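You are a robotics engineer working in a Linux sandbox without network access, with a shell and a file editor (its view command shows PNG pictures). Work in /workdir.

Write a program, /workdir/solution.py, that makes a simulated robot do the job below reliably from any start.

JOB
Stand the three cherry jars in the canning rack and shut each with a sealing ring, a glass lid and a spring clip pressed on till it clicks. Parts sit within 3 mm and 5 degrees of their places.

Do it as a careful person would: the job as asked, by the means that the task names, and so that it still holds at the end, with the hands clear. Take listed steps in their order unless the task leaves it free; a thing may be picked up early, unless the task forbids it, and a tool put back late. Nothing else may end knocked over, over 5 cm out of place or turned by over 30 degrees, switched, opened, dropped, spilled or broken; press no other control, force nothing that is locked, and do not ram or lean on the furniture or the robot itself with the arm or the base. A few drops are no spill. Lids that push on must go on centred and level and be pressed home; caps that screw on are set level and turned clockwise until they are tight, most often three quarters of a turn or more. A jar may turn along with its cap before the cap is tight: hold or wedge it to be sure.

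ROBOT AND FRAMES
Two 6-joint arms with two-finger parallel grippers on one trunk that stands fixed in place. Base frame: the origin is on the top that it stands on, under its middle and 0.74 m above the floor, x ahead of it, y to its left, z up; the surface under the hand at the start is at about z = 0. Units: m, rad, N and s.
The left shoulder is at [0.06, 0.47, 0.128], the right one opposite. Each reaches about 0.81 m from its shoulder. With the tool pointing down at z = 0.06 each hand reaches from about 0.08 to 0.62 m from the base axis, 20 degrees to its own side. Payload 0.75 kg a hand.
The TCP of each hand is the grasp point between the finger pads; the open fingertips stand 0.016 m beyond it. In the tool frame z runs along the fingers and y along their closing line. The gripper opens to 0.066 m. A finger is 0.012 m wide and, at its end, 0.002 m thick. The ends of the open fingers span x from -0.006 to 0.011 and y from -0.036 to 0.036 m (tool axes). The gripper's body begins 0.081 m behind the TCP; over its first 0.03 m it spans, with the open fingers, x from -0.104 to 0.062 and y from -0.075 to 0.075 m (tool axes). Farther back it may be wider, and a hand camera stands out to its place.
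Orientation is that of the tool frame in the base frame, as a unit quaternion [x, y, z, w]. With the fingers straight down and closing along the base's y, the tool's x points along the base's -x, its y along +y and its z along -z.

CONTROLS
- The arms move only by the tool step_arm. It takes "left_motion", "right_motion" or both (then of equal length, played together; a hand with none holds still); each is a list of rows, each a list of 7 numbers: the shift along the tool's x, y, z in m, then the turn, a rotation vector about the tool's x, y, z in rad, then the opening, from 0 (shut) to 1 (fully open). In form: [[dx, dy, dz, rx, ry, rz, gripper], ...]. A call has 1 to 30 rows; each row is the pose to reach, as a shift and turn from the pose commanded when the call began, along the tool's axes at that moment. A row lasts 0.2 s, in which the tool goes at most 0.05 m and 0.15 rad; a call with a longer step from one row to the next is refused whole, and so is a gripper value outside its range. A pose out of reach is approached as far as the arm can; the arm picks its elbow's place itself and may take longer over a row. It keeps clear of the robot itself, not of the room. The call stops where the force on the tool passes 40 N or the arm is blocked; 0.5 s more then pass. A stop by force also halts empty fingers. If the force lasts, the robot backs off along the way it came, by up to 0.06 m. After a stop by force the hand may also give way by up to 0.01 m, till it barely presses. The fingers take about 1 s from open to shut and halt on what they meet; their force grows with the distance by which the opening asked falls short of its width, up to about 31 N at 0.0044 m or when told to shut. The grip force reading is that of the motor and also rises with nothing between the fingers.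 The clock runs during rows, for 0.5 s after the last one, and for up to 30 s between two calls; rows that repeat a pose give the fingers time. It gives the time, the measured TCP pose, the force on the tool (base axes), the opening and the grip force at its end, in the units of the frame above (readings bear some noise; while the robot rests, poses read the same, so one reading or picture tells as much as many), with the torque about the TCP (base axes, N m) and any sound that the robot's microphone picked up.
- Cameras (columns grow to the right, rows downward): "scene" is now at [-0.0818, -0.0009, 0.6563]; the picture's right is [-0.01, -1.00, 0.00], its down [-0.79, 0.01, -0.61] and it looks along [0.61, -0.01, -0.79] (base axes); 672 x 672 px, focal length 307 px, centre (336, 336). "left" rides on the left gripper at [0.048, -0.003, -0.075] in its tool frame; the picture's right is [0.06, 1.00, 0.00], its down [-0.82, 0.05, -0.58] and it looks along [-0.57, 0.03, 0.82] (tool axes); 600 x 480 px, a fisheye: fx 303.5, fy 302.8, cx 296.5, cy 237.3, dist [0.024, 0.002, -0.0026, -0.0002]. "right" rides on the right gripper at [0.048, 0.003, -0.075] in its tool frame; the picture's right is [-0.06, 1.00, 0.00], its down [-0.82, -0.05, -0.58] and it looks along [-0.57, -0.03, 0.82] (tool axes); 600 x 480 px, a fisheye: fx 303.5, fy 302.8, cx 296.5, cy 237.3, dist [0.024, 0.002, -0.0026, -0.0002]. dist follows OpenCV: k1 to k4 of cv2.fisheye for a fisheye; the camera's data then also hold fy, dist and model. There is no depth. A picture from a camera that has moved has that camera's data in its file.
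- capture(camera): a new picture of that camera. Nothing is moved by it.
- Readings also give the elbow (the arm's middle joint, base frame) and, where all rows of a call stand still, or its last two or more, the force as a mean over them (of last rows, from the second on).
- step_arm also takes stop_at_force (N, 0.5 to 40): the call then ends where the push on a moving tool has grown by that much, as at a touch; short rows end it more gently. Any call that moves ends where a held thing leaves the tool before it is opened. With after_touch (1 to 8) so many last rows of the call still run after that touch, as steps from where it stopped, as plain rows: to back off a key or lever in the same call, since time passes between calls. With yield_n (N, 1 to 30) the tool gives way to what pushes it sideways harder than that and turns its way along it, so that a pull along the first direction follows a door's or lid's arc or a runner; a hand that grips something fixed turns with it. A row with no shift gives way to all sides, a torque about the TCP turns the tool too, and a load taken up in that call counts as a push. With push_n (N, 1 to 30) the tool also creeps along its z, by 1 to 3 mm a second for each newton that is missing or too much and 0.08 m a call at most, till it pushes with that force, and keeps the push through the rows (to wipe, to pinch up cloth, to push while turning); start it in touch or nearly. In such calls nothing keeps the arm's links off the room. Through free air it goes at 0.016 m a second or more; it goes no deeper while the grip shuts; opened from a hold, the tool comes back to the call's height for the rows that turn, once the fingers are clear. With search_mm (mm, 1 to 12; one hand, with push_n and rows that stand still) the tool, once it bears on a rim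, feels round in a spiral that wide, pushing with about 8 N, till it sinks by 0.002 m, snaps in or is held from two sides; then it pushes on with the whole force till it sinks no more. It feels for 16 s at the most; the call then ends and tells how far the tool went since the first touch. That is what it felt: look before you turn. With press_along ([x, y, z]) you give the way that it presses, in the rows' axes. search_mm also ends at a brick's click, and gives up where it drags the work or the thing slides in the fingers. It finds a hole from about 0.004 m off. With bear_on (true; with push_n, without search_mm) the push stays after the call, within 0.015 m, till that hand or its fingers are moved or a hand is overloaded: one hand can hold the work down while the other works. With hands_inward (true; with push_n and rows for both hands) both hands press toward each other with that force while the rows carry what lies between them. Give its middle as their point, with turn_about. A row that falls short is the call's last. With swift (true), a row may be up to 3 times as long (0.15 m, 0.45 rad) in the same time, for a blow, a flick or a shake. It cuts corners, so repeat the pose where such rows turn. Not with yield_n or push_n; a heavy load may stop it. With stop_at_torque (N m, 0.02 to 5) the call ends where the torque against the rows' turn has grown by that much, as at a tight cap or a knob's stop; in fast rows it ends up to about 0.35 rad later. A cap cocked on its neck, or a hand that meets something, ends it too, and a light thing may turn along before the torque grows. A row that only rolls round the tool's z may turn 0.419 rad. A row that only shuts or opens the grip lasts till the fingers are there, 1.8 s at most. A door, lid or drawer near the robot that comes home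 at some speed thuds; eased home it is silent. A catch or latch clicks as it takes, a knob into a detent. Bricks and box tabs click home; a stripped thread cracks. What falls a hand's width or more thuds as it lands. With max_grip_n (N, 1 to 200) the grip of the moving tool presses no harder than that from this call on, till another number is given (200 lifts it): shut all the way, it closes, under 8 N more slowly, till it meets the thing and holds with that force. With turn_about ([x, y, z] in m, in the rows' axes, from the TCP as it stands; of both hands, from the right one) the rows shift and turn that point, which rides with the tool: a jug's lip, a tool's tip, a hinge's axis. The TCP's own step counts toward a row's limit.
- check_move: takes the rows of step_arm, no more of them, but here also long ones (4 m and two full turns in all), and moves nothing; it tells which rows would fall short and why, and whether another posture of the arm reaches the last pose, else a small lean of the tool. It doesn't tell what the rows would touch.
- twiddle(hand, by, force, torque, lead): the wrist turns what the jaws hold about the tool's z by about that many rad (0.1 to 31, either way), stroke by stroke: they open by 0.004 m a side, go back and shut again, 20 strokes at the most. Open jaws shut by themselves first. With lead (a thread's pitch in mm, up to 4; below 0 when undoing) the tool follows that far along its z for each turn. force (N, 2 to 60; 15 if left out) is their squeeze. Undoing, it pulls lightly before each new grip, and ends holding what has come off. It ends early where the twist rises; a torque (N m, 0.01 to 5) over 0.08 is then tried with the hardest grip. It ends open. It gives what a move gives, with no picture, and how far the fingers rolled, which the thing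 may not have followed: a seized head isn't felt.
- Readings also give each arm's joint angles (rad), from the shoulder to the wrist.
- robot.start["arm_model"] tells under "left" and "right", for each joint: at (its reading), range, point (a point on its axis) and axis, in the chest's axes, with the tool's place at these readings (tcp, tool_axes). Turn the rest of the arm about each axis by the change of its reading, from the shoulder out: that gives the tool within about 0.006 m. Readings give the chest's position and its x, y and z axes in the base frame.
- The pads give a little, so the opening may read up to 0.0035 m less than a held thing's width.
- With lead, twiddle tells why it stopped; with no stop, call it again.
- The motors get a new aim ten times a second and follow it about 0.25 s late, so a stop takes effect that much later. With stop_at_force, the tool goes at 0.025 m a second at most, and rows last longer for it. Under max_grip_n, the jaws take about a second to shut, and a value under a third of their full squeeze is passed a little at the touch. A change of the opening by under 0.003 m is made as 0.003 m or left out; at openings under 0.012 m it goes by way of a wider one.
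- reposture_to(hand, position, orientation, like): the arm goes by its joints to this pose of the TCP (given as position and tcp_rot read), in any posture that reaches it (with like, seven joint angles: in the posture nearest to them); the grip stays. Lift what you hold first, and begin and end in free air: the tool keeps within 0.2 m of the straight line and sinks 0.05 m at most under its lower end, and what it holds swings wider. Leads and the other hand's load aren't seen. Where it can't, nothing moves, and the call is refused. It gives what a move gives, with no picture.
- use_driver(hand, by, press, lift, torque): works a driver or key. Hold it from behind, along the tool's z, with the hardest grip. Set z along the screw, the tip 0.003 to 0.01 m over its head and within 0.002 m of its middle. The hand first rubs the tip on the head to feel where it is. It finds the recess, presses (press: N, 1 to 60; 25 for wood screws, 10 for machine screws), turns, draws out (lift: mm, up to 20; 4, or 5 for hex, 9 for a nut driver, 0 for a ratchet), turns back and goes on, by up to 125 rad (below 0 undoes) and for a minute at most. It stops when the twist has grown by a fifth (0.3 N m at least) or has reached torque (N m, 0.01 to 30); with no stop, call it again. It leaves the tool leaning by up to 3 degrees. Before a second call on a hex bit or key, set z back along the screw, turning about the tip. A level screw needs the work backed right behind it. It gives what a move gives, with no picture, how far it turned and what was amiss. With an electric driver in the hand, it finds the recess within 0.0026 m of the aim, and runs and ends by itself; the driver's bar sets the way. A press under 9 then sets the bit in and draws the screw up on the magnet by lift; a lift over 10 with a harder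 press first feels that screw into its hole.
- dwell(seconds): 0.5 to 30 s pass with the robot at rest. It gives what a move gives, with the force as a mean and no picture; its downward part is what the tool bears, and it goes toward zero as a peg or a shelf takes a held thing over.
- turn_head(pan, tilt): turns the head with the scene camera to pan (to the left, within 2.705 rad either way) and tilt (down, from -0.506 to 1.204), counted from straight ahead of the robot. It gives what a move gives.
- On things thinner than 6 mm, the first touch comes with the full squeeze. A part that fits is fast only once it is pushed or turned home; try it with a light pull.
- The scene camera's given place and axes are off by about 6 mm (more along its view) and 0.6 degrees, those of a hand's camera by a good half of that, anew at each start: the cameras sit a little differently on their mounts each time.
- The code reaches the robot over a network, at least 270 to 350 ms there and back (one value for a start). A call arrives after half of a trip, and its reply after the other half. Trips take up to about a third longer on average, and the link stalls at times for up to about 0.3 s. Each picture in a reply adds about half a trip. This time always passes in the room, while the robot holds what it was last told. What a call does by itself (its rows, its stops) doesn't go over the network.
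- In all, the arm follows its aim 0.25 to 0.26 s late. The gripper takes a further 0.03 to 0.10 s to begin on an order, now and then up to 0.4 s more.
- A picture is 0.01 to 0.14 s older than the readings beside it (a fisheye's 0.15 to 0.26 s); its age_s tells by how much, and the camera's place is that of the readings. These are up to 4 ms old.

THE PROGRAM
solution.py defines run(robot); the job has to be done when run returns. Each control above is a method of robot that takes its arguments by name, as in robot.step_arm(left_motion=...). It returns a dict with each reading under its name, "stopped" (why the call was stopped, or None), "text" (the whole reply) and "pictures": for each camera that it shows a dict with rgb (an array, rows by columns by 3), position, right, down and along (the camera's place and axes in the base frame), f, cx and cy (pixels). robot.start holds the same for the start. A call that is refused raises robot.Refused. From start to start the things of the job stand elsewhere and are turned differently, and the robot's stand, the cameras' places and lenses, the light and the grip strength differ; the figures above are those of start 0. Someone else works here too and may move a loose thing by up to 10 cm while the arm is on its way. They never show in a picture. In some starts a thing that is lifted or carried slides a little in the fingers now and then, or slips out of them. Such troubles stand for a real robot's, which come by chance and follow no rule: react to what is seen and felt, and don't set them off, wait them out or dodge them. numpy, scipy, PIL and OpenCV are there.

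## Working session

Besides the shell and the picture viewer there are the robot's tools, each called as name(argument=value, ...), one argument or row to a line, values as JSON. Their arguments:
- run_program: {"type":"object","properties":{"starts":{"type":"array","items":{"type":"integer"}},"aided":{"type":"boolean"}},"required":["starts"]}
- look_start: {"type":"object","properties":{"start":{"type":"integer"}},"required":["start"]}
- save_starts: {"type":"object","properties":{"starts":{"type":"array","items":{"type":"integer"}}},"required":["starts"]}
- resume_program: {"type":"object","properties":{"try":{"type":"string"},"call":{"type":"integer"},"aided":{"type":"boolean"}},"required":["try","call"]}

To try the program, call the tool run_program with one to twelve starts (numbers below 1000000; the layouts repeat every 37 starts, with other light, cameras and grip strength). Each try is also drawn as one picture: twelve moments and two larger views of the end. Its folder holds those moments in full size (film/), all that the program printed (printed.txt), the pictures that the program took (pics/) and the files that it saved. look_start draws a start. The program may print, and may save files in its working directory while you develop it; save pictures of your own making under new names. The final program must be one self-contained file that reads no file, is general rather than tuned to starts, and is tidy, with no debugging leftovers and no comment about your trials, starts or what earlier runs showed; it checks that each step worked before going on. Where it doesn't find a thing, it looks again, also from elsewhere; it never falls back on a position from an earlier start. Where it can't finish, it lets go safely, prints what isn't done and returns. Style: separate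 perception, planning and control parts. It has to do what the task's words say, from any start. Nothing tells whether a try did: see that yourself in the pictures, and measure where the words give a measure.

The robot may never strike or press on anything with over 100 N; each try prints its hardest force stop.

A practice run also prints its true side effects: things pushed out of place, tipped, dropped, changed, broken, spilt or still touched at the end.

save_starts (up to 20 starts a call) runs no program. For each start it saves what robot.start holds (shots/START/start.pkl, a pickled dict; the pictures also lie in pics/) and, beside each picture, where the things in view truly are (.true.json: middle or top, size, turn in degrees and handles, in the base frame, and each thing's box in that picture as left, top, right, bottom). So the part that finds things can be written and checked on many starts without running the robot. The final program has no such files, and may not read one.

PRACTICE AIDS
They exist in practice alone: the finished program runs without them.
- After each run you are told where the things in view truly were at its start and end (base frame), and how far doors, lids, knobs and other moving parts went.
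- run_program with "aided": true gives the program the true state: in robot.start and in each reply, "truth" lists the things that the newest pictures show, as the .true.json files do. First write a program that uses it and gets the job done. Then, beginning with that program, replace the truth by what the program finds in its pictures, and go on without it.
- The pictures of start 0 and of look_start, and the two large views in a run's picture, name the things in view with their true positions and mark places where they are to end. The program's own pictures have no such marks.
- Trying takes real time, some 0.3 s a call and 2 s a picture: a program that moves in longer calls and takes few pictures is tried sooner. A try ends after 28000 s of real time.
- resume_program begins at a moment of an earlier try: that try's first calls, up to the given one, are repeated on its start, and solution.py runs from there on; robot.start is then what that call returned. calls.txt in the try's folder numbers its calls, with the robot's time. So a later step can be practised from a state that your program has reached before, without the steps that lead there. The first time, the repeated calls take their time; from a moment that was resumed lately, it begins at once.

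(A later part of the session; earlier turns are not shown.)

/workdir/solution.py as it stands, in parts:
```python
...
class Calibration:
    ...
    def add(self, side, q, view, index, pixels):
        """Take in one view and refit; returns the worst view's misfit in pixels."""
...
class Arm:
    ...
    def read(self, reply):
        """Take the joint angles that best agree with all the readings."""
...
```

View /workdir/v/a.png

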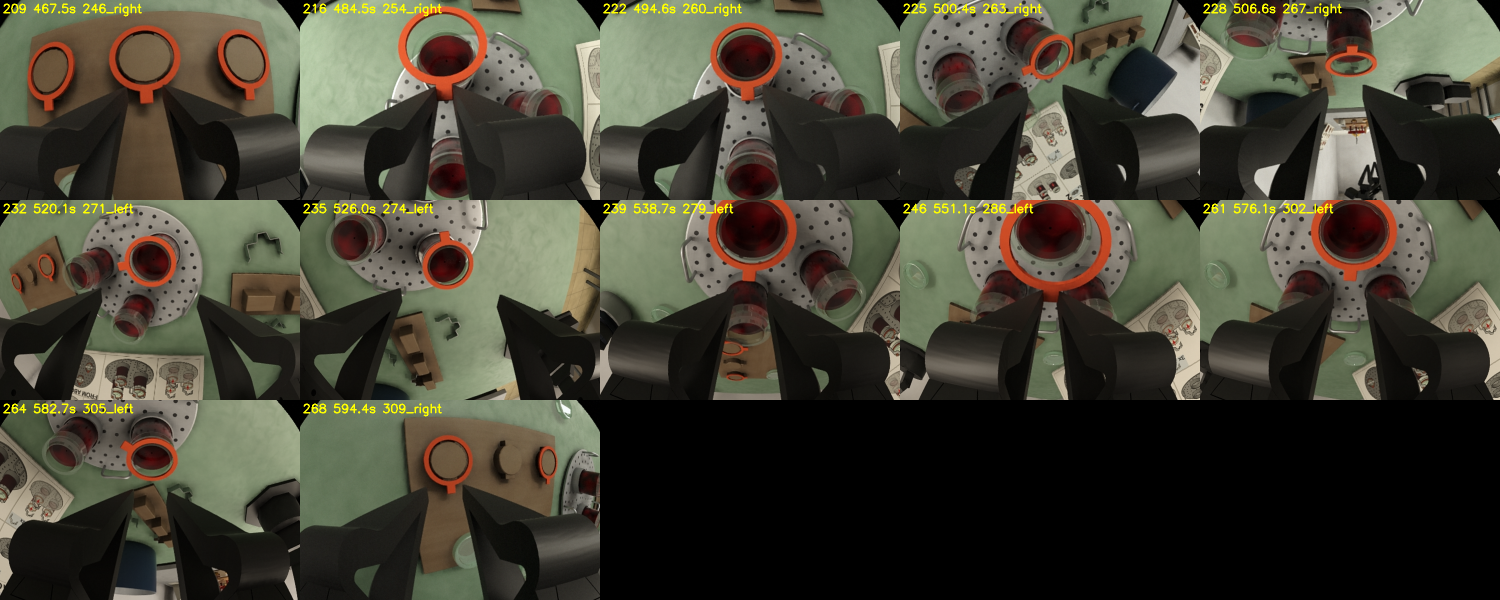

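```bash
cd /workdir; for d in runs/048_*; do cmp -s solution.py $d/solution.py || echo "differs $d"; done; python3 - <<'EOF'
import ast,re,collections
s=open('/workdir/solution.py').read();t=ast.parse(s)
words=collections.Counter(re.findall(r'[A-Za-z_]\w*',s))
names=set()
for n in ast.walk(t):
    if isinstance(n,(ast.FunctionDef,ast.ClassDef)): names.add(n.name)
    if isinstance(n,ast.alias): names.add((n.asname or n.name).split('.')[0])
    if isinstance(n,ast.Name) and isinstance(n.ctx,ast.Store): names.add(n.id)
    if isinstance(n,ast.arg): names.add(n.arg)
print('used once only:',sorted(n for n in names if words[n]<2))
print('imports:',[ast.unparse(n) for n in t.body if isinstance(n,(ast.Import,ast.ImportFrom))])
print('file access:',re.findall(r'\b(?:open|imread|imwrite|load|save|exec|eval)\(',s))
print('prints:',[l.strip() for l in s.split('\n') if 'print(' in l])
EOF
tail -12 solution.py
```

```text
used once only: []
imports: ['import copy', 'import itertools', 'from collections import Counter', 'from contextlib import suppress', 'from dataclasses import dataclass', 'from functools import cached_property, partial', 'import cv2', 'import numpy as np', 'from scipy import ndimage', 'from scipy.optimize import least_squares', 'from scipy.sparse import coo_matrix, csgraph', 'from scipy.spatial import cKDTree', 'from scipy.spatial.transform import Rotation']
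file access: []
prints: ['print(f"{name}: {trouble}")', 'print(f"While pressing on the {part.kind}: {trouble}")', 'print(f"Gave up: {trouble}")', 'print("Not done: " + "; ".join(undone) if undone else "All three jars are in the rack and shut.")']
                for cup, stack in enumerate(self.world.stacks) for kind in SEATS if kind not in stack]


def run(robot):
    job = Job(robot)
    for step in (job.do, job.let_go, job.cell.withdraw):
        try:
            step()
        except MISHAPS as trouble:
            print(f"Gave up: {trouble}")
    undone = job.undone()
    print("Not done: " + "; ".join(undone) if undone else "All three jars are in the rack and shut.")
```

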